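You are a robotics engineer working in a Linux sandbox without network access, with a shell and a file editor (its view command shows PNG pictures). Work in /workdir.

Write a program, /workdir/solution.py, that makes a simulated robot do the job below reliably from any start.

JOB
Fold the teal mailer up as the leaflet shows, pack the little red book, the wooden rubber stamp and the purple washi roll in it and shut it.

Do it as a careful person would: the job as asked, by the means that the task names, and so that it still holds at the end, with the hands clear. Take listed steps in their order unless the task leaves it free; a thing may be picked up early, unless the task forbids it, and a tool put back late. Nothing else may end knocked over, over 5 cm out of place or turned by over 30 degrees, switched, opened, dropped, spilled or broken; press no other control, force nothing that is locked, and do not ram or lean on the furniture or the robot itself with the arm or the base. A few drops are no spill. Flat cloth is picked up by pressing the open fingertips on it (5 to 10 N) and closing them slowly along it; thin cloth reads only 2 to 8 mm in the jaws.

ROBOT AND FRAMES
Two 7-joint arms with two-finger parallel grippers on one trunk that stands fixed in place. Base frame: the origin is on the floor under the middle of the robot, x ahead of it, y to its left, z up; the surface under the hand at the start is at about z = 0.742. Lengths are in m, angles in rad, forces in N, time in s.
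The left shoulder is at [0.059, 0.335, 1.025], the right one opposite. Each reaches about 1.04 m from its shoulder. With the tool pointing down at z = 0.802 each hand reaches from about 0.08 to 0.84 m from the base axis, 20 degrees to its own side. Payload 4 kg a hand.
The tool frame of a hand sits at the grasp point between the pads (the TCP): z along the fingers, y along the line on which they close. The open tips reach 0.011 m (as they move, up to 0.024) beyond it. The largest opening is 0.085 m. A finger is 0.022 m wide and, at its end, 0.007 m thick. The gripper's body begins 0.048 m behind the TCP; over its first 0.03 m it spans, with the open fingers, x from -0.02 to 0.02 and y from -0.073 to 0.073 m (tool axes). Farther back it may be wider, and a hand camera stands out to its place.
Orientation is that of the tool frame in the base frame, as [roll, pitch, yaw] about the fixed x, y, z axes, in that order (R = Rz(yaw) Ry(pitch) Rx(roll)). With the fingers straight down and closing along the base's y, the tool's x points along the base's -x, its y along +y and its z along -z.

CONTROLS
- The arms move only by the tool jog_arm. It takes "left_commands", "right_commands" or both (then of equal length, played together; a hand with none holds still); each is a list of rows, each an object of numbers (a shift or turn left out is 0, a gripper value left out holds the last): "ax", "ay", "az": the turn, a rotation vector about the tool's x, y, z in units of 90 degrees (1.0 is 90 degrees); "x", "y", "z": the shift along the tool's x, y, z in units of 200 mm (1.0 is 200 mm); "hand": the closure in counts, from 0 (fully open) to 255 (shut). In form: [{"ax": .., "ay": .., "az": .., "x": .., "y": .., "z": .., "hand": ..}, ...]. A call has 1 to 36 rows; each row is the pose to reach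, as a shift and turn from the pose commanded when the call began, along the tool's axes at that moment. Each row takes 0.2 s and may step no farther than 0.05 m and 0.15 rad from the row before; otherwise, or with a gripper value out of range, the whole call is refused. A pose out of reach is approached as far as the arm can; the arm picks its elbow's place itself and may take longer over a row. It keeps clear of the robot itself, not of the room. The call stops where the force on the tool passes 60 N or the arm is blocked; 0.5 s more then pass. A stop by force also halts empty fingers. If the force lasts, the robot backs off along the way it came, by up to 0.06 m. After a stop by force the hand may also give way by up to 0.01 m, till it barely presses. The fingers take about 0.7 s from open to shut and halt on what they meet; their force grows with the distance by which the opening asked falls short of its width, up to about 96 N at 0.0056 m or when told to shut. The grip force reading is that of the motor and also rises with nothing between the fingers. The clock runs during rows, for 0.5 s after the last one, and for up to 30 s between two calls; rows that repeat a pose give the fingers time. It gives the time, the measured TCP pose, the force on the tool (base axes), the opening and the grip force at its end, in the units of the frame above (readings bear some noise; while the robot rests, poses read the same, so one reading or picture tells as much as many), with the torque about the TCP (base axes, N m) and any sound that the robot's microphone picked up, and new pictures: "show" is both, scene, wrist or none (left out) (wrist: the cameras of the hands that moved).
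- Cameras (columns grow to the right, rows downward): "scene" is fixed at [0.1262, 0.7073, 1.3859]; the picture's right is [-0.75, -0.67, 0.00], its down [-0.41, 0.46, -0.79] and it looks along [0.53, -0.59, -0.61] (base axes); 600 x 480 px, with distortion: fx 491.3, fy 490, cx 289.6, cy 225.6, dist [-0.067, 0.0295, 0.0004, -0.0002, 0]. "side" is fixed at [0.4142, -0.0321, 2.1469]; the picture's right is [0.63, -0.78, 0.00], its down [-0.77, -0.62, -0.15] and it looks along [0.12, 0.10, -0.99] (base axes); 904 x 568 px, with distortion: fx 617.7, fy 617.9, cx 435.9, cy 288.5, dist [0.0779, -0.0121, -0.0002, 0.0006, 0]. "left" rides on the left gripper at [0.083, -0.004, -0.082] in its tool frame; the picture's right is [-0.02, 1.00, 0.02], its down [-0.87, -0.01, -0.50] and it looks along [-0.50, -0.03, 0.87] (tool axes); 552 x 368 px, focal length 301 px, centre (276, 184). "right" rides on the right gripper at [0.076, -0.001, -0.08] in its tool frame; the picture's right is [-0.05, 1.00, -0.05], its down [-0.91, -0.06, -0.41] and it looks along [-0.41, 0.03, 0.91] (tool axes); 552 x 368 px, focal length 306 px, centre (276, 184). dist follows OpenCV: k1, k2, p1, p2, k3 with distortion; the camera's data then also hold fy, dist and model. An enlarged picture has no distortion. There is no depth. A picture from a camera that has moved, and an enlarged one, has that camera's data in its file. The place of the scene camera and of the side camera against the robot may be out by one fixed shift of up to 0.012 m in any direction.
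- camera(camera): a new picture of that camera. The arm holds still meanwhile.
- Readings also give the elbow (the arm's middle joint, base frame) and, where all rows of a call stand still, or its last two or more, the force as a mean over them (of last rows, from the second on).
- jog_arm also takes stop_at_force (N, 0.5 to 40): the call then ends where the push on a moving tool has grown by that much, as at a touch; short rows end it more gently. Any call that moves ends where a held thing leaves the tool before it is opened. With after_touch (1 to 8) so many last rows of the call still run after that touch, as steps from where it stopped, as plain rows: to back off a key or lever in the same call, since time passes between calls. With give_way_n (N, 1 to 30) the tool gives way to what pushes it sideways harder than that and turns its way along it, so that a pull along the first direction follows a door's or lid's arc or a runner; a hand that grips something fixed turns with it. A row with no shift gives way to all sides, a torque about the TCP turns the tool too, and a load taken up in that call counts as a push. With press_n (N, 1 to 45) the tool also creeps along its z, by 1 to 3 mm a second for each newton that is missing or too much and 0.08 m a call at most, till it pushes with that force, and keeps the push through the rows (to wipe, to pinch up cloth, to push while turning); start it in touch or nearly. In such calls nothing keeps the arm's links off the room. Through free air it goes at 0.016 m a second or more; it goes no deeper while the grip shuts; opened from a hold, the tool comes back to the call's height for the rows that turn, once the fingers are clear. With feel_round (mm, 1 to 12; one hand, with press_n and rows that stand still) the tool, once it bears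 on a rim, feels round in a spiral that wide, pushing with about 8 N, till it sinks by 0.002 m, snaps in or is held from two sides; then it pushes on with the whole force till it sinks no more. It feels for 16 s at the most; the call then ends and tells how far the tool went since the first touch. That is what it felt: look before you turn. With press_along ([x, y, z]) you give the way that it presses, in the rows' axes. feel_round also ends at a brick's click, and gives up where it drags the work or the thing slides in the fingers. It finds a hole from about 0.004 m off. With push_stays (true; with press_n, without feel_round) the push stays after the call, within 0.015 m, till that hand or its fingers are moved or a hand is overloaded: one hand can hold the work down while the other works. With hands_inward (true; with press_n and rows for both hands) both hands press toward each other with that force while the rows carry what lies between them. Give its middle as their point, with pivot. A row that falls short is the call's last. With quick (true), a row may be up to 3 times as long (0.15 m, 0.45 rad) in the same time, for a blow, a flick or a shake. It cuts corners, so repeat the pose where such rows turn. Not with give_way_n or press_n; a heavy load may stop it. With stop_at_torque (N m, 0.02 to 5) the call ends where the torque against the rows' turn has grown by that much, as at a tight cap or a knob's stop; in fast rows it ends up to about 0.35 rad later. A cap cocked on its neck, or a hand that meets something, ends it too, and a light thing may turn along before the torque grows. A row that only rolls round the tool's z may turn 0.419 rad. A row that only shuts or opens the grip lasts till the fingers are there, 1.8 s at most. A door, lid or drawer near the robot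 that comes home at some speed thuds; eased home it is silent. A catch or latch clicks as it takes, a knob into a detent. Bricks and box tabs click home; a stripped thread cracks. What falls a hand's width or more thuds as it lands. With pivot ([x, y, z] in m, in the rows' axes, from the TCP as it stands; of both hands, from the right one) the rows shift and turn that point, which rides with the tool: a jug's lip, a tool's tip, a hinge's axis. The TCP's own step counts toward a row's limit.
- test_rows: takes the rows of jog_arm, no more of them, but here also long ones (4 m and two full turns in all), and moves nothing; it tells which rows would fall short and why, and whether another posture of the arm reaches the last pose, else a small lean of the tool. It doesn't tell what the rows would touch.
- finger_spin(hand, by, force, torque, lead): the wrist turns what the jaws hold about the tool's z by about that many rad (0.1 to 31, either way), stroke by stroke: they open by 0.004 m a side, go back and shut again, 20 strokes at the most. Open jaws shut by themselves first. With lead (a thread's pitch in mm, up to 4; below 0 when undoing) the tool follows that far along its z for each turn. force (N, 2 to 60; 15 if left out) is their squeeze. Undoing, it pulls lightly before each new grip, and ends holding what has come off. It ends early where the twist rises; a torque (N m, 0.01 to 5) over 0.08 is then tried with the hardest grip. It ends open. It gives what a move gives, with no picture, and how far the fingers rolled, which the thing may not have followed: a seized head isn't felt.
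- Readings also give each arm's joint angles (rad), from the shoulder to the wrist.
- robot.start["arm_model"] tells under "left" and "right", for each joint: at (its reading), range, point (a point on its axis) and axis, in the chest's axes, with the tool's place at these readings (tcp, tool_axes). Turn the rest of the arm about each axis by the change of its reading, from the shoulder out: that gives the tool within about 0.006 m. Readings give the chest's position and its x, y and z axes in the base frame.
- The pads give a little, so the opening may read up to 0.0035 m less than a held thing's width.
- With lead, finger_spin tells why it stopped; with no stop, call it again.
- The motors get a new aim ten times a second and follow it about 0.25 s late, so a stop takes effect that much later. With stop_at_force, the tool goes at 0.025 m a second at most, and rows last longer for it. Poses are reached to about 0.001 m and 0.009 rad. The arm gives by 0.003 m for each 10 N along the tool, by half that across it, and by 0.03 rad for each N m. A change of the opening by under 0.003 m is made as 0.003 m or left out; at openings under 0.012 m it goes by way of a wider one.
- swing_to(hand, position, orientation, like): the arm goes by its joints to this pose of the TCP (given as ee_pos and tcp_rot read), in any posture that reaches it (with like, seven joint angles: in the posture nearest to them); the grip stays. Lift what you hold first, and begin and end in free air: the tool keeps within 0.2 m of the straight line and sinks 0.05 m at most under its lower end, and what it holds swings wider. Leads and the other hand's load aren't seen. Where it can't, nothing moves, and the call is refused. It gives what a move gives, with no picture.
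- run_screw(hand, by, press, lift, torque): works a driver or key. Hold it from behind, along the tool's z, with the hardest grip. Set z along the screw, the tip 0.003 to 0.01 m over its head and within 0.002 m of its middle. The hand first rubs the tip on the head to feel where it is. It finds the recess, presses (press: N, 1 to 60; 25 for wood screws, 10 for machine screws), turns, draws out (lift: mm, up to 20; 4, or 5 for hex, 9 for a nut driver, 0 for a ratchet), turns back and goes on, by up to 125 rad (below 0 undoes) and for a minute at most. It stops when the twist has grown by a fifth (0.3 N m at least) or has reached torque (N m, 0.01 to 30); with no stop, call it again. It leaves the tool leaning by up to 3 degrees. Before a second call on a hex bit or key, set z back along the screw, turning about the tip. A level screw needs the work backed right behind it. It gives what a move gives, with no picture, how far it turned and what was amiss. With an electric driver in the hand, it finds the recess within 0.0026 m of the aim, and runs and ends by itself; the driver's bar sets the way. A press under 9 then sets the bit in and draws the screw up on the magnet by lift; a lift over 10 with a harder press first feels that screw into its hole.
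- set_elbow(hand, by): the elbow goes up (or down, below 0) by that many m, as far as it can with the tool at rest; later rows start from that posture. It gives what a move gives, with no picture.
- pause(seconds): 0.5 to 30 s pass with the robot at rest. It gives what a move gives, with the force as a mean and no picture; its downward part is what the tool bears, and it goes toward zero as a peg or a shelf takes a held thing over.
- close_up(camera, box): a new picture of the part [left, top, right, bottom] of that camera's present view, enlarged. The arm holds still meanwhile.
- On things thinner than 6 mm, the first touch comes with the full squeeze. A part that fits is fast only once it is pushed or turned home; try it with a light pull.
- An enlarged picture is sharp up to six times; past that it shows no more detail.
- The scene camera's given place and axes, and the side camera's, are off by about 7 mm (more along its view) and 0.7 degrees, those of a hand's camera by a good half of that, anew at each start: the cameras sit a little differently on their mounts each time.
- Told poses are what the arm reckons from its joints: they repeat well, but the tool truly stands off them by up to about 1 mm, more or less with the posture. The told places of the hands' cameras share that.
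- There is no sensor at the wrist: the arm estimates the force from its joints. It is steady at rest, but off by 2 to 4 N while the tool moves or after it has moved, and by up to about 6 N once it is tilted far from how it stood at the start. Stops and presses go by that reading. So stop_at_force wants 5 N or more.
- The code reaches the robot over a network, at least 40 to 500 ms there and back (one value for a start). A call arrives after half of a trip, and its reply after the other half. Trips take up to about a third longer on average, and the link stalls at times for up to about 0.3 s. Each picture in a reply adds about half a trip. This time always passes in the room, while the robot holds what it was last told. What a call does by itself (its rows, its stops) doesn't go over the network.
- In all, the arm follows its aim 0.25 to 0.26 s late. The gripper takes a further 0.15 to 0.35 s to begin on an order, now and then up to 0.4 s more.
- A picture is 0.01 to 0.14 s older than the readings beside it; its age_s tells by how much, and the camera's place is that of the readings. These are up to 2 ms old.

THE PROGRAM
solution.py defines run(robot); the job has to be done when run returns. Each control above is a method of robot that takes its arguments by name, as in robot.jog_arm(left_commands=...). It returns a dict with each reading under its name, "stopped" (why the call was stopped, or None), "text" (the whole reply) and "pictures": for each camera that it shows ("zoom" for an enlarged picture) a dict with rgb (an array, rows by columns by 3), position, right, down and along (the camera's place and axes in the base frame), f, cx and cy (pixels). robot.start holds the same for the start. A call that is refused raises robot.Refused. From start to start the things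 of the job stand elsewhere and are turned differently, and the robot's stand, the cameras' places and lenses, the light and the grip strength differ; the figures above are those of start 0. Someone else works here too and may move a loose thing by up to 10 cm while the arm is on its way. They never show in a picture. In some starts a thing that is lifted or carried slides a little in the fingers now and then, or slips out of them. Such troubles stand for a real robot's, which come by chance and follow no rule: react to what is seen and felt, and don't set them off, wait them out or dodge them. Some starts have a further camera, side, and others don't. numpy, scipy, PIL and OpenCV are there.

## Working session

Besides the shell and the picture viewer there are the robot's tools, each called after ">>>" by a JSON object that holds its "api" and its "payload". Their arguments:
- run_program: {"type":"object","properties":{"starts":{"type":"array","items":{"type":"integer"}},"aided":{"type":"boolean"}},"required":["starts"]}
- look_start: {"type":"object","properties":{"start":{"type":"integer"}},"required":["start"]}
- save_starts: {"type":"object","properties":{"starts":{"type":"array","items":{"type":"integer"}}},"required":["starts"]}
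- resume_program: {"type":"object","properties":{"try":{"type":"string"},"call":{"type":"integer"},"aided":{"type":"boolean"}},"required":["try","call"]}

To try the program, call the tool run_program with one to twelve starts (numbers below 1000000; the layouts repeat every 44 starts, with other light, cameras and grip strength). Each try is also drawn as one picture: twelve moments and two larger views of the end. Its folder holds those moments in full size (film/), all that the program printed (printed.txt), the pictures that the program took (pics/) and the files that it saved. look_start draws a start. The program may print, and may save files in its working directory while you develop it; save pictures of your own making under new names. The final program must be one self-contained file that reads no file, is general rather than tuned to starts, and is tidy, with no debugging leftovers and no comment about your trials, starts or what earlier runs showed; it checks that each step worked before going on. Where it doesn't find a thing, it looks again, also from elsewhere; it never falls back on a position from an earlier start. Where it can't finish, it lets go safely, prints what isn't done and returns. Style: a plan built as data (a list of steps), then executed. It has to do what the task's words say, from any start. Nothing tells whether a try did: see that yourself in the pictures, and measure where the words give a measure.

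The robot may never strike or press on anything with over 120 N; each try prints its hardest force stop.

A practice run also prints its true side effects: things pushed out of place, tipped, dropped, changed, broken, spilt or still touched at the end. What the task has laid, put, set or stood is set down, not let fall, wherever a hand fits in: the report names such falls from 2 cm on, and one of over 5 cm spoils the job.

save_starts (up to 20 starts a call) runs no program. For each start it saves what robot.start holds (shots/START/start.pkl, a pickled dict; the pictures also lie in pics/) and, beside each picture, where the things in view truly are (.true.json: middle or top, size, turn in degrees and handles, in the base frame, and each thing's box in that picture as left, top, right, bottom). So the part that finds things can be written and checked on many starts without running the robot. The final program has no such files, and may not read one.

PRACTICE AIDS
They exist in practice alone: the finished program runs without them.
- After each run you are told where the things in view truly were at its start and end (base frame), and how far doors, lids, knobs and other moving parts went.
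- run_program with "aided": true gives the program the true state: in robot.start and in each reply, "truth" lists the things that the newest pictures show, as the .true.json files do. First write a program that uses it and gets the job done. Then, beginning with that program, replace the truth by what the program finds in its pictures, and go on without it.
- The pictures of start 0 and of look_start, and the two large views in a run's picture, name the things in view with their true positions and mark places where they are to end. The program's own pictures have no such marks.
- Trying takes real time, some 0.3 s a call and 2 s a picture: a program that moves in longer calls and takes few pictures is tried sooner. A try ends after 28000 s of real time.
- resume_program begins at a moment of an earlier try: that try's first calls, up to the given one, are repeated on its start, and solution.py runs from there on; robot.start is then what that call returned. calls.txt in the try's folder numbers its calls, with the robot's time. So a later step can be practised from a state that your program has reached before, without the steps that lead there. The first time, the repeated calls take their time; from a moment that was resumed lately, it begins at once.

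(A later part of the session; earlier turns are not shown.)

```bash
cd /workdir && cat src/a_core.py src/b_see.py
```

```text
"""Fold a roll-end mailer, pack three things in it and shut it.

Lengths are in mm and angles in degrees, except where the robot is spoken to. The work is laid out in
the mailer's frame: origin on the table under the middle of its floor, x to the lid, y to the left, z up.
"""
import re
from collections import namedtuple
from contextlib import suppress

import cv2
import numpy as np
from scipy.optimize import minimize
from scipy.spatial.transform import Rotation

X, Y, Z = np.eye(3)
SIDE = {"left": 1, "right": -1}
OTHER = {"left": "right", "right": "left"}


class Failed(Exception):
    """A step did not do what it should."""


def sin(angle):
    return np.sin(np.radians(angle))


def cos(angle):
    return np.cos(np.radians(angle))


def bearing(vector):
    return np.degrees(np.arctan2(vector[1], vector[0]))


def wrap(angle, period=360):
    return (angle + period / 2) % period - period / 2


def turn(axis, angle=1.0):
    """The rotation about an axis by its length times the angle."""
    return Rotation.from_rotvec(np.radians(np.asarray(axis, float) * angle)).as_matrix()


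def spread(first, last, step):
    """Even steps from first to last, both included."""
    return np.linspace(first, last, int(np.ceil(abs(last - first) / step)) + 1)


# ---------------------------------------------------------------- the mailer

CARD = 3.0
Panel = namedtuple("Panel", "parent hinge out outline")


def cut_blank():
    """The panels as they lie flat: parent, a point of the crease, the way out from it, the outline."""
    def panel(parent, hinge, out, outline, flip=(1, 1)):
        return Panel(parent, np.append(np.multiply(hinge, flip), CARD / 2),
                     np.append(np.multiply(out, flip), 0.0), np.multiply(outline, flip).astype(float))

    def mirrored(half, flip):
        return half + [tuple(np.multiply(corner, flip)) for corner in reversed(half)]

    ear = [(63, 95), (131, 95), (128, 126), (114.5, 149.5), (66.5, 149.5), (63, 146)]
    inner = [(56.3, 177.9), (53.2, 249.5), (43, 249.5), (41, 252.5), (23, 252.5), (21, 249.5)]
    wing = [(135, 87), (137, 100), (143, 113), (152, 125), (165, 138), (182, 151), (218, 151), (240, 87)]
    front = [(-59, 95), (-132, 95), (-132, 12), (-123.5, 8.5), (-120, 2)]
    flap = [(246.7, 83), (293, 83), (303, 80), (310, 73), (313, 63)]
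    panels = {
        "floor": panel(None, (0, 0), (1, 0), mirrored([(-59, 98.2), (59, 98.2)], (1, -1))),
        "front": panel("floor", (-59, 0), (-1, 0), mirrored(front, (1, -1))),
        "back": panel("floor", (59, 0), (1, 0), mirrored([(59, 95), (132, 95)], (1, -1))),
        "lid": panel("back", (132, 0), (1, 0), mirrored([(132, 87), (246.7, 87)], (1, -1))),
        "flap": panel("lid", (246.7, 0), (1, 0), mirrored(flap, (1, -1))),
    }
    for side, s in SIDE.items():
        panels[side + " front ear"] = panel("front", (59, 95), (0, 1), ear, (-1, s))
        panels[side + " back ear"] = panel("back", (59, 95), (0, 1), ear, (1, s))
        panels[side + " outer"] = panel("floor", (0, 98.2), (0, 1), mirrored([(60.5, 98.2), (60.5, 171.3)], (-1, 1)), (1, s))
        panels[side + " top"] = panel(side + " outer", (0, 171.3), (0, 1), mirrored([(56.3, 171.3), (56.3, 177.9)], (-1, 1)), (1, s))
        panels[side + " inner"] = panel(side + " top", (0, 177.9), (0, 1), mirrored(inner, (-1, 1)), (1, s))
        panels[side + " wing"] = panel("lid", (132, 87), (0, 1), wing, (1, s))
    return panels


PANELS = cut_blank()


class Mailer:
    """What is known of the mailer: where it is and how far each crease is bent."""

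    def __init__(self, origin=(0, 0, 0), yaw=0.0):
        self.origin = np.array(origin, float)
        self.yaw = yaw
        self.bend = dict.fromkeys(PANELS, 0.0)

    @property
    def axes(self):
        return turn(Z, self.yaw)

    def to_base(self, points):
        return np.asarray(points, float) @ self.axes.T + self.origin

    def from_base(self, points):
        return (np.asarray(points, float) - self.origin) @ self.axes

    def placements(self):
        """For each panel, the rotation and shift that take it from lying flat to where it is now."""
        placed = {}
        for name, panel in PANELS.items():
            rotation, shift = placed.get(panel.parent, (np.eye(3), np.zeros(3)))
            bent = rotation @ turn(np.cross(panel.out, Z), self.bend[name])
            placed[name] = bent, shift + (rotation - bent) @ panel.hinge
        return placed

    def bent(self, **bends):
        """The mailer as it would be with these creases bent otherwise."""
        other = Mailer(self.origin, self.yaw)
        other.bend = {**self.bend, **bends}
        return other

    def spot(self, name, point):
        """Where a point of a panel, given as on the flat blank, is now."""
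        rotation, shift = self.placements()[name]
        return rotation @ point + shift

    def crease(self, name, at=None):
        """A panel's crease as it stands now, abreast of the point of the flat blank that is given."""
        panel = PANELS[name]
        rotation, shift = self.placements()[panel.parent]
        point = panel.hinge if at is None else np.append(at, CARD / 2)
        point = point - panel.out * ((point - panel.hinge) @ panel.out)
        return Crease(rotation @ point + shift, rotation @ panel.out, rotation @ Z)


class Crease(namedtuple("Crease", "point out up")):
    """A point on a crease, the way its panel runs when unbent, and the way it bends from there."""

    def along(self, angle):
        return self.out * cos(angle) + self.up * sin(angle)

    def ahead(self, angle):
        return self.along(angle + 90)

    def back_face(self, angle, radius):
        return self.point + radius * self.along(angle) - CARD / 2 * self.ahead(angle)

    def carry(self, point, angle):
        """Where a point gets to that turns about the crease by this angle."""
        return self.point + turn(np.cross(self.out, self.up), angle) @ (point - self.point)


# ---------------------------------------------------------------- the hands

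SHOULDER = {hand: (59, 335 * s, 1025) for hand, s in SIDE.items()}
ARM, WRIST, OPEN = 705.0, 310.0, 85.0
TIP, BACKING, HALF_FINGER = 7.0, 12.0, 11.0
Pose = namedtuple("Pose", "tcp rotation width")
SHORT = re.compile(r"as far as the arm can: row (\d+).*?short by ([\d.]+) m and ([\d.]+) rad")


def stance(camera, lean=(0, 0)):
    """A hand pointing down with its camera at this bearing, then leaning so far toward x and y."""
    return turn([-lean[1], lean[0], 0]) @ turn(Z, camera) @ np.diag([1.0, -1.0, -1.0])


def stance_angles(hand, rotation):
    """The camera's bearing, within the wrist's range, and the lean of a hand."""
    up = -rotation[:, 2]
    lean = up[:2] / max(np.hypot(*up[:2]), 1e-9) * np.degrees(np.arccos(np.clip(up[2], -1, 1)))
    camera = bearing(turn([lean[1], -lean[0], 0]) @ rotation[:, 0])
    middle = -45 * SIDE[hand]
    return np.array([middle + wrap(camera - middle), *lean])


def tip_reach(width):
    """How far the fingertips stand beyond the TCP at this opening."""
    return 11 + 57 * (np.sqrt(1 - (max(width, 0) / 114 - 0.0976) ** 2) - 0.7617)


def tips_at(point, rotation, width=0.0):
    """The pose that puts the middle between the fingertips at the point."""
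    return Pose(np.asarray(point, float) - rotation[:, 2] * tip_reach(width), rotation, width)


def tips_of(pose):
    return pose.tcp + pose.rotation[:, 2] * tip_reach(pose.width)


def finger_stands_out(rotation, back, direction):
    """How far a fingertip, whose back faces the given way, stands out in a direction from the end of its pad."""
    x, _, z = rotation.T @ direction
    y = back @ direction
    return max(HALF_FINGER * abs(x) + TIP * max(y, 0), 7 * abs(x) + BACKING * y - 9 * z)


class Hands:
    """Moves the hands through poses that are given in the mailer's frame."""

    def __init__(self, robot, mailer):
        self.robot, self.mailer = robot, mailer
        self.reading = robot.start
        self.aim = {hand: self.read_pose(hand) for hand in SIDE}
        self.clicks = 0

    def read_pose(self, hand):
        return Pose(np.array(self.reading[hand + "_ee_pos"]) * 1000,
                    Rotation.from_euler("xyz", self.reading[hand + "_tcp_rot"]).as_matrix(),
                    self.reading[hand + "_gripper_width"] * 1000)

    def heard(self, reply):
        self.clicks += reply["text"].count("click")
        return reply

    def take_aim_from_reading(self, hand):
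        self.aim[hand] = self.read_pose(hand)._replace(width=self.aim[hand].width)

    def swing(self, hand, pose, like):
        goal = Pose(self.mailer.to_base(pose.tcp), self.mailer.axes @ pose.rotation, self.aim[hand].width)
        self.reading = self.robot.swing_to(hand=hand, position=(goal.tcp / 1000).tolist(), like=list(like),
                                           orientation=Rotation.from_matrix(goal.rotation).as_euler("xyz").tolist())
        self.aim[hand] = goal

    def in_mailer_frame(self, pose):
        return Pose(self.mailer.from_base(pose.tcp), self.mailer.axes.T @ pose.rotation, pose.width)

    def asked(self, hand):
        return self.in_mailer_frame(self.aim[hand])

    def tips(self, hand):
        return tips_of(self.in_mailer_frame(self.read_pose(hand)))

    def width(self, hand):
        return self.read_pose(hand).width

    def force(self, hand):
        return np.array(self.reading[hand + "_wrist_force"]) @ self.mailer.axes

    def shifted(self, hand, by=(0, 0, 0), width=None):
        pose = self.asked(hand)
        return Pose(pose.tcp + by, pose.rotation, pose.width if width is None else width)

    def within_reach(self, hand, pose):
        """The pose, drawn level toward the shoulder as far as the arm's length calls for."""
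        wrist = pose.tcp - WRIST * pose.rotation[:, 2] - self.mailer.from_base(SHOULDER[hand])
        level = np.hypot(*wrist[:2])
        return pose._replace(tcp=pose.tcp - (wrist - wrist[2] * Z) * max(0, 1 - np.sqrt(ARM ** 2 - wrist[2] ** 2) / level))

    def go(self, hand, *poses, **options):
        return self.go_together({hand: poses}, **options)

    def go_freely(self, paths):
        """A move that ends in free air, where it shows if the robot has shifted its aim on some earlier touch."""
        self.go_together(paths)
        for hand in paths:
            if np.linalg.norm(self.read_pose(hand).tcp - self.aim[hand].tcp) > 2.0:
                try:
                    self.swing(hand, self.asked(hand), self.reading[hand + "_joint angles"])
                except self.robot.Refused:
                    self.take_aim_from_reading(hand)

    def go_together(self, paths, step=40.0, rest=0, **options):
        """Follow a list of poses with each hand. Tells whether they got to the end without a touch or a loss."""
        rows, undisturbed = self.cut_into_rows(paths, step), True
        rows += rows[-1:] * rest
        while rows:
            chunk = rows[:36]
            commands = {hand + "_commands": [self.row(hand, poses[hand]) for poses in chunk] for hand in paths}
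            self.reading = self.heard(self.robot.jog_arm(**commands, **options))
            self.aim.update(chunk[-1])
            stopped, short = self.reading["stopped"] or "", SHORT.search(self.reading["text"])
            if not stopped and not short:
                rows = rows[36:]
                continue
            aims = dict(self.aim)
            for hand in SIDE:
                if hand in paths or stopped and np.linalg.norm(self.force(hand)) < 10:
                    self.take_aim_from_reading(hand)
            if "left the tool" in stopped:
                row = re.search(r"row (\d+)", stopped)
                rows, undisturbed = rows[(int(row[1]) if row else len(chunk)) - 1:], False
            elif stopped and "stop_at_force" in options:
                return False
            elif stopped or float(short[2]) > 0.008 or float(short[3]) > 0.12:
                raise Failed("a move fell short: " + (stopped or "out of reach"))
            else:
                rows = rows[int(short[1]):]
            paths = {hand: [self.in_mailer_frame(poses.get(hand, aims[hand])) for poses in rows] for hand in (SIDE if stopped else paths)}
            rows = self.cut_into_rows(paths, 40)
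        return undisturbed

    def cut_into_rows(self, paths, step):
        rows, now = [], {hand: self.aim[hand] for hand in paths}
        for index in range(max(map(len, paths.values()))):
            legs, count = {}, 1
            for hand, poses in paths.items():
                pose = poses[min(index, len(poses) - 1)]
                goal = Pose(self.mailer.to_base(pose.tcp), self.mailer.axes @ pose.rotation, pose.width)
                start, end = (np.array([*p.tcp, *stance_angles(hand, p.rotation), p.width]) for p in (now[hand], goal))
                change = end - start
                count = max(count, np.linalg.norm(change[:3]) / step, np.linalg.norm(change[3:6]) / 8.0)
                legs[hand], now[hand] = (start, change), goal
            count = int(np.ceil(count - 1e-6))
            while True:
                cut = [{hand: Pose(v[:3], stance(v[3], v[4:6]), v[6]) for hand, (start, change) in legs.items()
                        for v in [start + change * k / count]} for k in range(count + 1)]
                if all(np.trace(a[hand].rotation.T @ b[hand].rotation) > 1 + 2 * np.cos(0.146)
                       for a, b in zip(cut, cut[1:]) for hand in legs):
                    break
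                count += 1
            rows += cut[1:]
        return rows

    def row(self, hand, pose):
        aim = self.aim[hand]
        shift = aim.rotation.T @ (pose.tcp - aim.tcp) / 200
        twist = Rotation.from_matrix(aim.rotation.T @ pose.rotation).as_rotvec() / (np.pi / 2)
        closure = np.clip(255 * (1 - pose.width / OPEN), 0, 255)
        return dict(zip(("x", "y", "z", "ax", "ay", "az", "hand"), map(float, (*shift, *twist, closure))))


# ---------------------------------------------------------------- seeing the mailer

CAMERAS = ("left", "right", "scene", "side")


def unit(vectors):
    return vectors / np.maximum(np.linalg.norm(vectors, axis=-1, keepdims=True), 1e-9)


def ramp(values, low, high):
    return np.clip((values - low) / (high - low), 0, 1)


def teal(colours):
    red, green, blue = np.moveaxis(colours, -1, 0)
    return ramp((np.minimum(green, blue) - red) / (np.maximum(green, blue) + 12), 0.12, 0.26)


class View:
    """A picture, the place that it was taken from, and balls that cover the robot as it stood then."""

    def __init__(self, camera, picture, arms):
        self.camera, self.arms = camera, arms
        self.focal, self.centre = picture["f"], np.array([picture["cx"], picture["cy"]]) - 0.5
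        self.told_place = self.place = np.array(picture["position"]) * 1000
        self.told_axes = self.axes = np.array([picture[axis] for axis in ("right", "down", "along")])
        rgb = np.ascontiguousarray(picture["rgb"], np.float32)
        if picture.get("dist") is not None:
< truncated lines 351-397 >
...e teal on the table. Gives the match, 0 to 1, and the mailer."""
    step, grid = 5.0, level_grid((520, 200, height), 800, 5.0)
    evidence = ((teal(view.colours(grid)) - 0.3) * view.shows(grid)).astype(np.float32)
    best = 0, None
    for yaw in range(-180, 180, 3):
        shape = np.zeros((141, 141), np.float32)
        for panel in PANELS.values():
            cv2.fillPoly(shape, [np.int32((panel.outline @ turn(Z, yaw)[:2, :2].T / step + 70) * 16)], 1, shift=4)
        pattern = 2 * shape - cv2.dilate(shape, np.ones((13, 13)))
        _, match, _, (column, row) = cv2.minMaxLoc(cv2.filter2D(evidence, -1, pattern / np.abs(pattern).sum() * 2, borderType=cv2.BORDER_CONSTANT))
        if match > best[0]:
            best = match, Mailer(grid[row, column], yaw)
    return best


def trace_blank():
    """Points all round each panel, the way out at each, whether it is on a cut edge, and a map of the flat blank."""
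    chart = np.full((1400, 1400), -1, np.int16)
    rims = []
    for index, panel in enumerate(PANELS.values()):
        cv2.fillPoly(chart, [np.int32(np.round(2 * panel.outline + 700))], index)
        sense = np.sign(cv2.contourArea(panel.outline.astype(np.float32), True))
        for a, b in zip(panel.outline, np.roll(panel.outline, -1, axis=0)):
            count = int(np.linalg.norm(b - a) / 4.5)
            rims += [(index, *(a + (b - a) * (k + 0.5) / count), CARD / 2, *np.cross([*unit(b - a), 0], sense * Z)) for k in range(count)]
    panel, point, out = np.hsplit(np.array(rims), [1, 4])
    column, row = np.int32(2 * (point + 1.5 * out) + 700).T[:2]
    plain = np.abs(point[:, 1]) < 250
    return panel[plain, 0].astype(int), point[plain], out[plain], chart[row, column][plain] < 0, chart


RIM_PANEL, RIM_POINT, RIM_OUT, RIM_CUT, CHART = trace_blank()
CREASES = list(PANELS)


def hangs_on(name, crease):
    return name is not None and (name == crease or hangs_on(PANELS[name].parent, crease))


CARRIES = np.array([[hangs_on(name, crease) for name in PANELS] for crease in PANELS])


class Solid:
    """The mailer's panels, placed in the robot's frame."""

    def __init__(self, mailer):
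        placed = mailer.placements().values()
        self.origin = mailer.origin
        self.rotations = np.array([mailer.axes @ rotation for rotation, _ in placed])
        self.shifts = mailer.to_base([shift for _, shift in placed])

    def first_hit(self, eye, points):
        """How far each line of sight runs till it meets card."""
        rays = np.einsum("nj,pjk->pnk", unit(points - eye), self.rotations)
        starts = np.einsum("pj,pjk->pk", eye - self.shifts, self.rotations)[:, None]
        reach = (CARD / 2 - starts[..., 2]) / np.where(np.abs(rays[..., 2]) < 1e-6, 1e-6, rays[..., 2])
        cells = np.clip(2 * (starts + reach[..., None] * rays) + 700.5, 0, 1399).astype(int)
        hit = (CHART[cells[..., 1], cells[..., 0]] == np.arange(len(PANELS))[:, None]) & (reach > 0)
        return np.where(hit, reach, np.inf).min(axis=0)

    def overlap(self, views, evidence):
        return sum(np.isfinite(self.first_hit(view.place, points)) @ weight for view, (points, weight) in zip(views, evidence))

    def edges(self, view, chosen=slice(None)):
        """Those rim points at which the teal should end in a view: their panels, places and the ways across the edge."""
        panel = RIM_PANEL[chosen]
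        rotations = self.rotations[panel]
        points, out = (np.einsum("njk,nk->nj", rotations, flat[chosen]) for flat in (RIM_POINT, RIM_OUT))
        points += self.shifts[panel]
        face = rotations[:, :, 2] * np.sign(np.sum(rotations[:, :, 2] * (view.place - points), axis=1, keepdims=True))
        points += CARD / 2 * face
        distance, ray = np.linalg.norm(points - view.place, axis=1), unit(points - view.place)
        facing, cut_facing = -np.sum(face * ray, axis=1), -np.sum(out * ray, axis=1)
        across = unit(out * facing[:, None] - face * cut_facing[:, None])
        inside, near, beyond = self.first_hit(view.place, np.vstack([points + by * across for by in (-1.5, 2, 5)])).reshape(3, -1)
        cut_shows = RIM_CUT[chosen] & (CARD * cut_facing > np.maximum(1.5, 2 * distance / view.focal)) & (near > distance) & (beyond > distance - 15)
        good = (view.shows(points + 4 * across) & view.shows(points - 4 * across) & ~view.blocked(points)
                & (facing > 0.15) & (np.hypot(facing, cut_facing) > 0.4) & (distance > 40)
                & (inside > distance - 12) & (cut_shows | np.isinf(near) & np.isinf(beyond)))
        return panel[good], points[good], across[good]

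    def leverage(self, view, panel, points, across):
        """How far edge points move across their edges for a change of each entry in the tracker's state."""
        def moment(about):
            return np.radians(np.cross(points - about, across))

        bends = [moment(rotation @ part.hinge + shift) @ rotation @ np.cross(part.out, Z) * carried[panel]
                 for part, rotation, shift, carried in zip(PANELS.values(), self.rotations, self.shifts, CARRIES)]
        camera = -np.hstack([across @ view.axes.T, moment(view.place) @ view.axes.T])
        return np.column_stack([across, moment(self.origin)[:, 2], *bends, *[camera * (name == view.camera) for name in CAMERAS]])


def edge_offsets(view, points, across, reach):
    """How far out from each point the teal ends in the picture; not a number where it does not end within reach."""
    if not len(points):
        return np.zeros(0)
    along = np.arange(-np.ceil(np.max(reach)) - 3, np.ceil(np.max(reach)) + 3.1, 0.5)
    colours = view.colours(points[:, None] + along[:, None] * across[:, None])
    card, along = teal(colours), along[5:-5]
    drop = np.minimum(card[:, :-10], card[:, 2:-8]) - np.minimum(card[:, 8:-2], card[:, 10:])
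    slope = np.linalg.norm(colours[:, 6:-4] - colours[:, 4:-6], axis=2)
    crossing = (card[:, 4:-6] > 0.5) & (card[:, 5:-5] <= 0.5) & (drop > 0.6)
    nearest = along[np.where(crossing, np.abs(along), np.inf).argmin(axis=1)]
    blur = np.maximum(0.7, 1.5 * np.linalg.norm(points - view.place, axis=1, keepdims=True) / view.focal)
    weight = slope ** 3 * np.exp(-0.5 * ((along - nearest[:, None]) / blur) ** 2) + 1e-9
    offsets = weight @ along / weight.sum(axis=1)
    return np.where(crossing.any(axis=1) & (np.abs(offsets) < reach), offsets, np.nan)


class Tracker:
    """A Kalman filter on the mailer's edges for its place and turn, its creases, and how each camera really sits."""

    BENDS = slice(4, 4 + len(PANELS))

    def __init__(self, mailer):
        self.mailer = mailer
        self.errors = np.zeros((len(CAMERAS), 6))
        on_hand, fixed = [4, 4, 9, 0.45, 0.45, 0.45], [10, 10, 18, 0.8, 0.8, 0.8]
        self.covariance = np.diag(np.square([30, 30, 8, 3] + [0.0] * len(PANELS) + 2 * on_hand + 2 * fixed))

    def state(self):
        return np.r_[self.mailer.origin, self.mailer.yaw, list(self.mailer.bend.values()), self.errors.ravel()]

    def adopt(self, state, views):
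        self.mailer.origin, self.mailer.yaw = state[:3].copy(), state[3]
        self.mailer.bend.update(zip(PANELS, state[self.BENDS]))
        self.errors = state[self.BENDS.stop:].reshape(-1, 6)
        for view in views:
            view.correct(self.errors[CAMERAS.index(view.camera)])

    def may_have_slid(self, by):
        self.covariance[:4, :4] += np.diag(np.square([by, by, 0, by / 3]))

    def may_have_bent(self, name, by):
        index = 4 + CREASES.index(name)
        self.covariance[index] = self.covariance[:, index] = 0
        self.covariance[index, index] = by ** 2

    def firm_rims(self):
        """The rim points that hang on no crease whose angle is still to be found."""
        return ~CARRIES[np.diag(self.covariance)[self.BENDS] > 36].any(axis=0)[RIM_PANEL]

    def felt_table(self, height):
        gain = self.covariance[2] / (self.covariance[2, 2] + 0.1)
        self.adopt(self.state() + gain * (height - self.mailer.origin[2]), [])
        self.covariance -= np.outer(gain, self.covariance[2])

    def search_place(self, views):
        """Find the mailer again, by the area that it covers, after it has slid far."""
        evidence, state = [view.card_evidence() for view in views], self.state()

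        def misfit(change):
            self.mailer.origin, self.mailer.yaw = state[:3] + (*change[:2], 0), state[3] + change[2] / 3
            return np.linalg.norm(change) / 10 - Solid(self.mailer).overlap(views, evidence)

        tries = [minimize(misfit, np.zeros(3), method="Nelder-Mead", options=dict(initial_simplex=np.eye(4, 3) * by, xatol=1, fatol=1)) for by in (40, -40)]
        misfit(min(tries, key=lambda found: found.fun).x)
        self.may_have_slid(10)

    def search_bend(self, views, name):
        """Try a crease at all angles and keep the one that shows best, unless nothing shows at any."""
        self.may_have_bent(name, 3)
        chosen, evidence = CARRIES[CREASES.index(name)][RIM_PANEL] & self.firm_rims(), [view.card_evidence() for view in views]
        expected, scores, overlaps = self.mailer.bend[name], [], []
        angles = np.r_[expected, np.arange(min(-50 if "ear" in name else 0, expected - 25), expected + 25, 2.5)]
        for angle in angles:
            solid = Solid(self.mailer.bent(**{name: angle}))
            offsets = np.concatenate([edge_offsets(view, *solid.edges(view, chosen)[1:], 4) for view in views])
            scores.append(np.sum(np.nan_to_num(1 - (offsets / 3.5) ** 2, nan=-0.3)))
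            overlaps.append(solid.overlap(views, evidence))
        surprise = ramp(np.abs(angles - expected), 0, 30)
        merit = scores * (1 - surprise / 2) - 8 * np.sqrt(surprise) + np.minimum(0, np.subtract(overlaps, max(overlaps)) + 8)
        self.mailer.bend[name] = angles[np.argmax(merit)]

    def fit(self, views, tolerances, trial=False):
        """Draw the estimate to the edges in the views. Tells what share of the edges then lies where it should."""
        prior, chosen = self.state(), self.firm_rims()
        for tolerance in tolerances:
            solid, information, pull, found = Solid(self.mailer), 0 * self.covariance, 0 * prior, []
            for view in views:
                panel, points, across = solid.edges(view, chosen)
                offsets = edge_offsets(view, points, across, 2.5 * tolerance)
                seen = np.isfinite(offsets)
                leverage = solid.leverage(view, panel[seen], points[seen], across[seen])
                weight = 1 / (1 + (offsets[seen] / tolerance) ** 2) ** 2 / (2 + seen.sum() / 40)
                information += leverage.T * weight @ leverage
                pull += leverage.T * weight @ (offsets[seen] + leverage @ (self.state() - prior))
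                found.extend(seen)
            covariance = np.linalg.solve(np.eye(len(prior)) + self.covariance @ information, self.covariance)
            self.adopt(prior + covariance @ pull, views)
        if not trial:
            self.covariance = (covariance + covariance.T) / 2
        return (sum(found) + 10) / (len(found) + 10)

    def follow(self, views, worked):
        """Bring the estimate up to date after work on these creases."""
        for name in worked:
            self.may_have_bent(name, 10)
        before = self.state()
        if self.fit(views, (5, 4, 3, 2), trial=True) < 0.6:
            self.adopt(before, views)
            self.search_place(views)
            before = self.state()
            self.fit(views, (5, 4, 3, 2), trial=True)
        for name in worked:
            self.search_bend(views, name)
            before[4 + CREASES.index(name)] = self.mailer.bend[name]
        self.adopt(before, views)
        return self.fit(views, (5, 4, 3, 2, 1.5, 1, 1))


def arm_shape(hand, pose, elbow):
    """Balls that cover an arm and its hand, as rows of centre and radius."""
    half, end = pose.width / 2, tip_reach(pose.width)
    pairs = [(0, half + 5, end - 7, 15), (0, half + 6, end - 20, 15), (0, half + 7, end - 33, 16), (0, half + 17, end - 46, 24),
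             (0, half / 2 + 44, -52, 24), (0, 58, -75, 26), (0, half / 2 + 10, -52, 26), (58, 22, -146, 34)]
    balls = [(x, s * y, z, radius) for x, y, z, radius in pairs for s in (1, -1)]
    balls += [(0, 0, z, 50) for z in range(-100, -340, -35)] + [(83, 0, -92, 28), (-42, 0, -98, 28)]
    balls = [(*(pose.tcp + pose.rotation @ ball[:3]), ball[3]) for ball in np.array(balls)]
    for joint in (SHOULDER[hand], pose.tcp - WRIST * pose.rotation[:, 2]):
        balls += [(*centre, 56) for centre in np.linspace(joint, elbow, 11)]
    return np.array(balls)


class Eyes:
    """Takes pictures and keeps track of the mailer in them."""

    def __init__(self, robot, hands):
        self.robot, self.hands, self.mailer = robot, hands, hands.mailer
        self.tracker = Tracker(self.mailer)
        self.first = {camera: self.view(camera, picture) for camera, picture in robot.start["pictures"].items() if camera in CAMERAS}

    def arms(self):
        return np.vstack([arm_shape(hand, self.hands.read_pose(hand), np.array(self.hands.reading[hand + "_elbow"]) * 1000) for hand in SIDE])

    def view(self, camera, picture=None):
        view = View(camera, picture or self.hands.heard(self.robot.camera(camera=camera))["pictures"][camera], self.arms())
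        view.correct(self.tracker.errors[CAMERAS.index(camera)])
        return view

    def close_ups(self):
        """An enlarged picture of the mailer from the fixed camera that sees most of it, if one sees enough."""
        solid, seen = Solid(self.mailer), {}
        for camera in self.first.keys() - SIDE.keys():
            view = self.first[camera]
            view.arms = self.arms()
            view.correct(self.tracker.errors[CAMERAS.index(camera)])
            seen[view] = view.pixels(solid.edges(view)[1])
        view = max(seen, key=lambda view: len(seen[view]))
        if len(seen[view]) < 20:
            return []
        half = view.size * min(0.5, np.max((np.ptp(seen[view], axis=0) / 2 + 25) / view.size))
        middle = np.clip((seen[view].min(axis=0) + seen[view].max(axis=0)) / 2, half, view.size - half)
        box = [int(value) for value in (*(middle - half), *(middle + half))]
        return [self.view(view.camera, self.hands.heard(self.robot.close_up(camera=view.camera, box=box))["pictures"]["zoom"])]

    def look(self, worked, slid, locked):
        """Bring the estimate up to date, with a second look if the first fits badly. Tells how well it fits, 0 to 1."""
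        for _ in range(2):
            self.tracker.may_have_slid(slid)
            for name in PANELS:
                raised = any(abs(self.mailer.bend[crease]) > 5 for crease in PANELS if hangs_on(name, crease))
                self.tracker.may_have_bent(name, 2.5 if raised and name not in locked else 0)
            share = self.tracker.follow(self.close_ups() + [self.view(hand) for hand in SIDE], worked)
            if share > 0.55:
                break
        return share
```

```bash
cd /workdir && cat src/c_things.py src/e_pack.py src/z_plan.py
```

```text
# ---------------------------------------------------------------- seeing the things

Patch = namedtuple("Patch", "oval shift length width tint")
Look = namedtuple("Look", "height patches")
Thing = namedtuple("Thing", "top yaw length width match face")
LOOKS = {
    "book": Look(16, [Patch(False, 0, 76, 56, (0.68, -0.12, -0.3)), Patch(False, 2.3, 63.5, 48, (0.04, -0.1, 0.55)),
                      Patch(True, 1, 38, 28, (-0.12, 0, 0.05))]),
    "stamp": Look(17, [Patch(False, 0, 42, 48, (0.25, -0.29, 0.1)), Patch(True, 0, 24, 26, (0.14, -0.12, -0.35))]),
    "roll": Look(16, [Patch(True, 0, 48, 48, (0.24, 0.42, -0.15)), Patch(True, 0, 32.7, 32.7, (0.08, 0.08, 0.4)),
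                      Patch(True, 0, 28.6, 28.6, (0, 0, -0.45))]),
}
TINT_WEIGHT = np.array([1, 1, 0.5], np.float32)


def tints(colours):
    """Redness, blueness and brightness, on scales on which light and colour cast only add a constant."""
    red, green, blue = np.moveaxis(np.log(colours + 8), -1, 0)
    return np.stack([red - green, blue - green, green], axis=-1) * TINT_WEIGHT


def covers(patch, points):
    half = np.array([patch.length, patch.width]) / 2
    off = np.abs(points[..., :2] - (patch.shift, 0))
    outside = (np.linalg.norm(off / half, axis=-1) - 1) * half.min() if patch.oval else np.max(off - half, axis=-1)
    return ramp(outside, 1.2, -1.2)[..., None]


def sketch(look, slant=(0, 0, 0)):
    """The tints on and round a thing's top, a pixel to the mm, on a neutral ground and with the side that a slanting view shows."""
    body = look.patches[0]
    points = grid_under(np.zeros((body.width + 9, body.length + 9)))
    side = np.max([covers(body, points + np.multiply(slant, look.height * part)) for part in (0.5, 1)], axis=0)
    picture = side * (*body.tint[:2], body.tint[2] - 0.5)
    for patch in look.patches:
        picture += covers(patch, points) * (patch.tint - picture)
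    return (picture * TINT_WEIGHT).astype(np.float32)


def grid_under(picture):
    rows, columns = (np.arange(count) - count // 2 for count in picture.shape[:2])
    return columns[None, :, None] * X + rows[:, None, None] * Y


def face_of(view, look, top, yaw, length):
    """The tints on a thing's top as a view shows them, brought to the size of its sketch."""
    points = grid_under(sketch(look)[6:-6, 6:-6]) * length / look.patches[0].length @ turn(Z, yaw).T + top
    return cv2.GaussianBlur(tints(view.colours(points)), (0, 0), 0.8)


def fit_thing(view, look, face, top, yaw):
    """Shift, turn and scale a thing's face, or else its sketch, till it matches the view best."""
    body, ray = look.patches[0], (top - view.place) @ turn(Z, yaw)
    picture = sketch(look, ray / -ray[2]) if face is None else face
    points = grid_under(picture)

    def placed(guess):
        return points * guess[3] / body.length @ turn(Z, yaw + guess[2] * (not body.oval)).T + top + (*guess[:2], 0)

    def standard(tint):
        tint = tint[shown] - tint[shown].mean(axis=0)
        return tint.ravel() / max(np.linalg.norm(tint), 0.06 * np.sqrt(shown.sum()))

    def misfit(guess):
        return np.sum((standard(tints(view.colours(placed(guess)))) - wanted) ** 2) + ((guess[3] / body.length - 1) / 0.25) ** 4

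    start = np.array([0, 0, 0, body.length], float)
    shown = view.shows(placed(start))
    if shown.mean() < 0.6:
        return Thing(top, yaw, body.length, body.width, 0, face)
    wanted = standard(picture)
    best = minimize(misfit, start, method="Nelder-Mead", options=dict(initial_simplex=start + np.eye(5, 4) * 3, xatol=0.2, fatol=1e-3))
    top, yaw, length = top + (*best.x[:2], 0), yaw + best.x[2] * (not body.oval), best.x[3]
    if face is None and shown.all():
        face = face_of(view, look, top, yaw, length)
    return Thing(top, yaw, length, length * body.width / body.length, 1 - best.fun / 2, face)


def match_thing(view, look, face, top, reach):
    body = look.patches[0]
    picture = np.ascontiguousarray((sketch(look) if face is None else face)[::2, ::2])
    grid, hints = level_grid((0, 0, 0), 2 * int(reach / 2 + body.length / 4 + 3), 2.0), []
    for yaw in [0] if body.oval else range(0, 360, 10):
        points = grid @ turn(Z, yaw).T + top
        seen = tints(view.colours(points))
        match = cv2.matchTemplate(seen, picture, cv2.TM_CCOEFF_NORMED)
        contrast = cv2.matchTemplate(seen, picture, cv2.TM_CCOEFF) / np.sum((picture - picture.mean(axis=(0, 1))) ** 2)
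        middles = points[len(picture) // 2:, picture.shape[1] // 2:][:len(match), :match.shape[1]]
        _, best, _, (column, row) = cv2.minMaxLoc(match * ramp(contrast, 0.1, 0.5) * view.shows(middles))
        hints.append((best, yaw, middles[row, column]))
    hints.sort(key=lambda hint: -hint[0])
    return max((fit_thing(view, look, face, middle, yaw) for _, yaw, middle in hints[:5]), key=lambda thing: thing.match)


def find_thing(view, look, face, foot, reach):
    """A thing that stands within reach of a spot, known by its sketch or else by the face that it showed before; or None."""
    thing = match_thing(view, look, None, foot + look.height * Z, reach)
    if thing.match < 0.7 and face is not None:
        again = match_thing(view, look, face, foot + look.height * Z, reach)
        thing = again if again.match > 0.72 else thing
    return thing._replace(face=face if thing.face is None else thing.face) if thing.match > 0.6 else None


def follow_face(first, second, thing):
    """How alike the fine pattern on a thing is in two views from one place, and how far it has moved down the picture."""
    points = grid_under(np.zeros((int(thing.width) - 3, int(thing.length) - 3))) @ turn(Z, thing.yaw).T + thing.top
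    away = unit(first.axes[1] * (1, 1, 0))

    def pattern(view, shift):
        tint = tints(view.colours(points + shift))
        return (cv2.GaussianBlur(tint, (0, 0), 1) - cv2.GaussianBlur(tint, (0, 0), 2)) * view.shows(points + shift)[..., None]

    wanted = unit(pattern(first, 0).ravel())
    return max((wanted @ unit(pattern(second, slid * away - sunk * Z).ravel()), slid) for slid in range(-24, 25) for sunk in range(9))

# ---------------------------------------------------------------- packing

TRAY = 6.0
GATE = (-30, -265)
VIEWPOINTS = [(500, -50), (450, -300), (700, -50), (500, 200), (300, -50)]
Berth = namedtuple("Berth", "spot lean tilt give play")
BERTHS = {"book": Berth((5, 12), -5, 0, (-8, 2), 6), "stamp": Berth((-21, -27), 0, 7, (-8, 12), 2), "roll": Berth((29, -29), -11, 8, (-12, 1), 3)}


def spot_thing(job, name, view, around, reach):
    """Look for a thing that lies within reach of a place, and note it if it is there."""
    face = job.things[name].face if name in job.things else None
    thing = find_thing(view, LOOKS[name], face, np.array([*around[:2], job.mailer.origin[2] + TRAY]), reach)
    if thing:
        job.things[name] = thing
    return thing is not None


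def seek(job, name):
    """Look for a thing from high up, from one place after another."""
    for x, y in VIEWPOINTS:
        travel(job, 290, right=over(job.mailer.from_base((x, y, 0))[:2], stance(90 - job.mailer.yaw), OPEN, 290))
        if spot_thing(job, name, job.eyes.view("right"), (x, y - 100), 250):
            return
    raise Failed(f"the {name} is nowhere to be seen")


def astride_thing(job, name, height, width):
    """The right hand across a thing, with its camera clear of the lid's wing."""
    thing = job.things[name]
    spot = job.mailer.from_base(thing.top)[:2]
    camera = 70 + wrap(thing.yaw - job.mailer.yaw - 70, 180) if name != "roll" else 150
    now = stance_angles("right", job.hands.asked("right").rotation)[0]
    choices = [c for c in (camera, 45 + wrap(camera + 135)) if spot[1] + 105 * sin(c) < -170 or sin(c) <= 0]
    camera = min(choices, key=lambda c: abs(c - now) > 20)
    return over(spot, turn(Z, camera - 180) @ stance(180, (BERTHS[name].lean, 0)), width, height)


def at_gate(pose, height):
    """The place beside the box where the right hand has room to turn."""
    return over(GATE, pose.rotation, pose.width, height)


def home_in(job, name):
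    """Bring the open hand down over a thing, looking at each stage, till it is close above it."""
    hands = job.hands
    height = 40 if np.linalg.norm(job.mailer.from_base(job.things[name].top) - hands.tips("right")) < 50 else 110
    for _ in range(8):
        goal = astride_thing(job, name, height, min(OPEN, job.things[name].width + 20))
        if np.trace(goal.rotation.T @ hands.asked("right").rotation) < 1 + 2 * cos(25):
            travel(job, max(110, hands.tips("right")[2]), right=at_gate(hands.asked("right"), 110))
            hands.go("right", at_gate(goal, 110))
        travel(job, min(110, hands.tips("right")[2]), right=goal)
        aimed = job.things[name]
        if not spot_thing(job, name, job.eyes.view("right"), aimed.top, 130):
            seek(job, name)
            travel(job, 290, right=at_gate(hands.asked("right"), 110))
        off = np.linalg.norm(job.things[name].top - aimed.top) + abs(wrap(job.things[name].yaw - aimed.yaw, 180))
        if height < 110 and off < 8:
            return
        height = 40 if off < 40 else 110
    raise Failed(f"the hand does not get over the {name}")


def holds(job):
    hands = job.hands
    return hands.width("right") > hands.asked("right").width + 0.5 and hands.reading["right_gripper_force"] > 6


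def make_room(job):
    """A finger has come down on a neighbour: ease that aside with the thin end of the finger."""
    hands = job.hands
    eased = hands.shifted("right", 2 * Z)
    hands.go("right", eased, eased, *[eased._replace(width=width) for width in spread(eased.width, min(OPEN, eased.width + 16), 4)], rest=4)
    hands.go("right", hands.shifted("right", 25 * Z))


def take(job, name):
    """Grip a thing across its width and lift it. Gives the hand's view of the grip, or None if it missed."""
    hands = job.hands
    home_in(job, name)
    width = job.things[name].width
    hands.go("right", astride_thing(job, name, 32, width + 10), rest=2)
    if not hands.go("right", astride_thing(job, name, TRAY + 4, width + 10), step=5, stop_at_force=8):
        if hands.tips("right")[2] > TRAY + 9:
            return make_room(job)
        hands.go("right", hands.shifted("right", Z))
    for squeeze in (2, 5, 8):
        hands.go("right", hands.shifted("right", width=width - squeeze), rest=6)
        if holds(job) and hands.reading["right_gripper_force"] > 12:
            break
    grip = job.eyes.view("right")
    hands.go("right", hands.shifted("right", 32 * Z), step=16)
    return grip if holds(job) else None


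def slid_in_hand(job, name, grip):
    """How far the held thing has slid away from the camera since it was gripped; None if it is not there."""
    view = job.eyes.view("right")
    view.place, view.axes = grip.place, grip.axes
    likeness, slid = follow_face(grip, view, job.things[name])
    return slid if likeness > 0.45 and holds(job) else None


def set_down(job, pose, clearance):
    """Lower the held thing till it touches, and let go."""
    hands = job.hands
    hands.go("right", moved(pose, -3 * Z), step=3, stop_at_force=7)
    hands.go("right", hands.shifted("right", width=min(OPEN, hands.width("right") + clearance)), rest=5)


def put_back(job, name):
    """Lay a thing that sits badly in the fingers where it came from."""
    hands = job.hands
    held = hands.asked("right")
    down = astride_thing(job, name, TRAY + 3, held.width)
    hands.go("right", at_gate(held, 100), at_gate(down, 50), moved(down, 40 * Z), moved(down, 25 * Z), step=25)
    if holds(job):
        set_down(job, down, 10)
    hands.go("right", hands.shifted("right", 50 * Z))


def push_book_aside(job, x, width):
    """The open hand fits only in the middle of the box, so the book is slid to the left wall."""
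    hands, rotation, x = job.hands, stance(180, (-5, 0)), np.clip(x, -4, 6)
    stop = tips_at((0, 105, 25), stance(12, (0, 54)))
    hands.go("left", moved(stop, (0, 60, 90)), moved(stop, 30 * Y), stop)
    behind = over((x, BERTHS["book"].spot[1] - width / 2 - BACKING - 3), rotation, 0, CARD + 8)
    ahead = over((x, 75 - width - TIP), rotation, 0, CARD + 8)
    hands.go("right", hands.shifted("right", 25 * Z), hands.shifted("right", 30 * Z), hands.shifted("right", 30 * Z, 0), rest=5)
    hands.go("right", moved(behind, 18 * Z), behind, ahead, moved(ahead, -8 * Y), step=8)
    hands.go("left", moved(stop, (0, 80, 60)))


def box_is_fuller(job):
    """Look into the box from above. Tells whether more of its floor is covered than before."""
    hands = job.hands
    above = over((-15, 0), stance(180), OPEN, 105)
    hands.go("right", above, rest=3)
    floor = job.mailer.to_base(level_grid((10, 0, 12), 74, 2)[:, 17:-17])
    before, job.covered = job.covered, 4 * np.sum(1 - teal(job.eyes.view("right").colours(floor)))
    hands.go("right", at_gate(above, 110))
    return job.covered > before + 500


def carry_in(job, name, grip):
    """Carry the held thing to its place in the box. Tells whether it got into the box."""
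    hands, berth = job.hands, BERTHS[name]
    held, width = hands.asked("right"), hands.width("right")
    down = over(berth.spot, turn(X, -berth.tilt) @ stance(180, (berth.lean, 0)), held.width, CARD + 3)
    above = moved(down, (min(0, -15 - berth.spot[0]), 0, 95))
    if not (hands.go("right", at_gate(held, 42), at_gate(down, 42), step=25) and holds(job)):
        return False
    hands.go("right", moved(above, -180 * Y), above, step=25)
    job.look()
    if holds(job):
        slid = slid_in_hand(job, name, grip)
        if slid is None or abs(slid + np.clip(-slid, *berth.give)) > berth.play:
            put_back(job, name)
            return False
        down = moved(down, np.clip(-slid, *berth.give) * X)
        hands.go("right", moved(down, 78 * Z), moved(down, 20 * Z), step=25)
        set_down(job, down, 5)
        if name == "book":
            push_book_aside(job, tips_of(down)[0] + slid, width)
        hands.go("right", hands.shifted("right", 75 * Z), step=25)
    return box_is_fuller(job)


def pack(job, name):
    for _ in range(5):
        grip = take(job, name)
        if grip and carry_in(job, name, grip):
            return
    raise Failed(f"the {name} could not be carried to the box")

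# ---------------------------------------------------------------- the plan

TABLE = 742.0
USUAL_JOINTS = (-0.3, 0.5, -0.8, 1.5, 0.4, 1.4, 2.5)


class Job:
    """The robot and all that it knows of the work."""

    def __init__(self, robot):
        self.robot = robot
        self.mailer = Mailer((0, 0, TABLE))
        self.hands = Hands(robot, self.mailer)
        self.eyes = Eyes(robot, self.hands)
        self.things, self.tray, self.covered = {}, None, 0.0
        self.holder, self.locked = None, set()

    def lock(self, bends):
        """These creases are now held at these angles."""
        self.mailer.bend.update(bends)
        self.locked |= bends.keys()

    def look(self, *worked, slid=None):
        return self.eyes.look(worked, slid or (1.5 if self.holder else 4), self.locked)

    def stands(self, name, least, most, *others):
        """Whether a crease is seen to be bent within these bounds, after work on it and maybe on others."""
        self.look(name, *others)
        return least <= self.mailer.bend[name] <= most

    def check(self, name, least, most, *others):
        if not self.stands(name, least, most, *others):
            raise Failed(f"the {name} panel stands at {self.mailer.bend[name]:.0f} degrees")


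def stand_ready(job):
    """Bring an arm that starts in an odd posture to the usual one."""
    hands = job.hands
    for hand in SIDE:
        if np.abs(np.subtract(hands.reading[hand + "_joint angles"], USUAL_JOINTS)).max() > 1.4:
            hands.swing(hand, hands.asked(hand)._replace(rotation=stance(0)), USUAL_JOINTS[:6] + (-0.5,))


def find_mailer(job):
    """Find the flat blank in the first pictures, or else with the left hand's camera from above."""
    mailer, tracker, views = job.mailer, job.eyes.tracker, list(job.eyes.first.values())
    for viewpoint in [(560, 280), (560, 100), None]:
        match, found, view = max(((*find_blank(view, TABLE), view) for view in views), key=lambda result: result[0])
        if match > 0.55:
            break
        if viewpoint is None:
            raise Failed("the blank is nowhere to be seen")
        travel(job, 330, left=over(viewpoint, stance(0), OPEN, 330))
        views = [job.eyes.view("left"), job.eyes.view("scene")]
    mailer.origin, mailer.yaw = found.origin, found.yaw
    tracker.fit([view], (6, 4, 3, 2, 1.5))
    tracker.fit([other for other in views if other is not view], (14, 12, 9, 6, 4, 3, 2, 1.5))


def find_things(job):
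    for name in LOOKS:
        if not spot_thing(job, name, job.eyes.first["right"], (520, -170), 280):
            seek(job, name)
    job.tray = np.mean([thing.top for thing in job.things.values()], axis=0)


def survey(job):
    """See the blank from two sides with each hand, which shows how the cameras sit, and feel the table's height."""
    hands, mailer = job.hands, job.mailer
    for x, camera, height in [(-30, 140, 190), (60, -20, 90)]:
        places = {hand: over((x, 145 * s - 40), stance(-s * camera - mailer.yaw), OPEN, height) for hand, s in SIDE.items()}
        travel(job, height, **{hand: hands.within_reach(hand, place) for hand, place in places.items()})
        if job.look(slid=0.1) < 0.7:
            raise Failed("the blank does not look as it should")
    hands.go_together({hand: [over((35 * s, 120 * s - 50), places[hand].rotation, 0, height) for height in (50, 16)] for hand, s in SIDE.items()}, step=25, rest=3)
    hands.go_together({hand: [hands.shifted(hand, -17 * Z)] for hand in SIDE}, step=4)
    for hand in SIDE:
        press(job, hand, 13)
    felt = np.mean([hands.tips(hand)[2] for hand in SIDE]) - CARD
    hands.go_together({hand: [hands.shifted(hand, 60 * Z)] for hand in SIDE}, step=20)
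    job.eyes.tracker.felt_table(mailer.origin[2] + felt)


Step = namedtuple("Step", "what action arguments", defaults=[()])

PLAN = [
    Step("bring the arms to their usual posture", stand_ready),
    Step("find the blank", find_mailer),
    Step("find the things to pack", find_things),
    Step("measure where the blank lies", survey),
    Step("turn the blank to face the robot", square_up),
    Step("raise the front wall", raise_front),
    Step("set the blank straight again", straighten),
    Step("raise the back wall", raise_back),
    Step("crease the back wall", overfold_back),
    Step("take hold of the front wall", hold_front_wall, ["right"]),
    Step("draw the mailer out", slide_mailer, [500, 230, 10, 365]),
    Step("fold the left ears in", fold_ears, ["left"]),
    Step("change hands", hold_front_wall, ["left"]),
    Step("fold the right ears in", fold_ears, ["right"]),
    Step("set the back wall upright", square_back_wall, ["right"]),
    Step("raise the right outer wall", raise_side, ["right"]),
    Step("roll the right inner wall in", roll_side, ["right"]),
    Step("change hands", hold_front_wall, ["right"]),
    Step("raise the left outer wall", raise_side, ["left"]),
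    Step("roll the left inner wall in", roll_side, ["left"]),
    Step("draw the box to the tray", slide_mailer, [490, 200, 0, 295]),
    Step("let go of the front wall", leave_front_wall),
    Step("pack the book", pack, ["book"]),
    Step("pack the stamp", pack, ["stamp"]),
    Step("pack the washi roll", pack, ["roll"]),
    Step("take hold of the lid", hold_flap, ["left"]),
    Step("fold the right wing in", fold_wing, ["right"]),
    Step("change hands", hold_flap, ["right"]),
    Step("fold the left wing in", fold_wing, ["left"]),
    Step("fold the tuck flap in", fold_flap),
    Step("change hands", take_ridge),
    Step("tuck the flap in", tuck_flap_in),
    Step("press the lid home", press_lid_home),
]


def let_go_safely(job, hand):
    """Set down whatever a hand carries, open its fingers and draw it clear."""
    hands = job.hands
    hands.take_aim_from_reading(hand)
    if hand == "right" and holds(job) and hands.width(hand) > 12:
        hands.go(hand, hands.shifted(hand, -hands.tips(hand)[2] * Z), step=5, stop_at_force=7)
    opened = hands.shifted(hand, width=min(OPEN, hands.width(hand) + 10))
    hands.go(hand, opened, rest=5)
    hands.go(hand, drawn_back(opened, 80), moved(drawn_back(opened, 80), 60 * Z), step=5, stop_at_force=25)


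def run(robot):
    job = Job(robot)
    for index, step in enumerate(PLAN):
        try:
            step.action(job, *step.arguments)
        except (Failed, robot.Refused) as trouble:
            print(f"Could not {step.what}: {trouble}.")
            print("Not done: " + "; ".join(left.what for left in PLAN[index:]) + ".")
            for hand in sorted(SIDE, key=lambda hand: hand == job.holder):
                with suppress(Failed, robot.Refused):
                    let_go_safely(job, hand)
            return
    print("The mailer is folded, packed and shut.")
```

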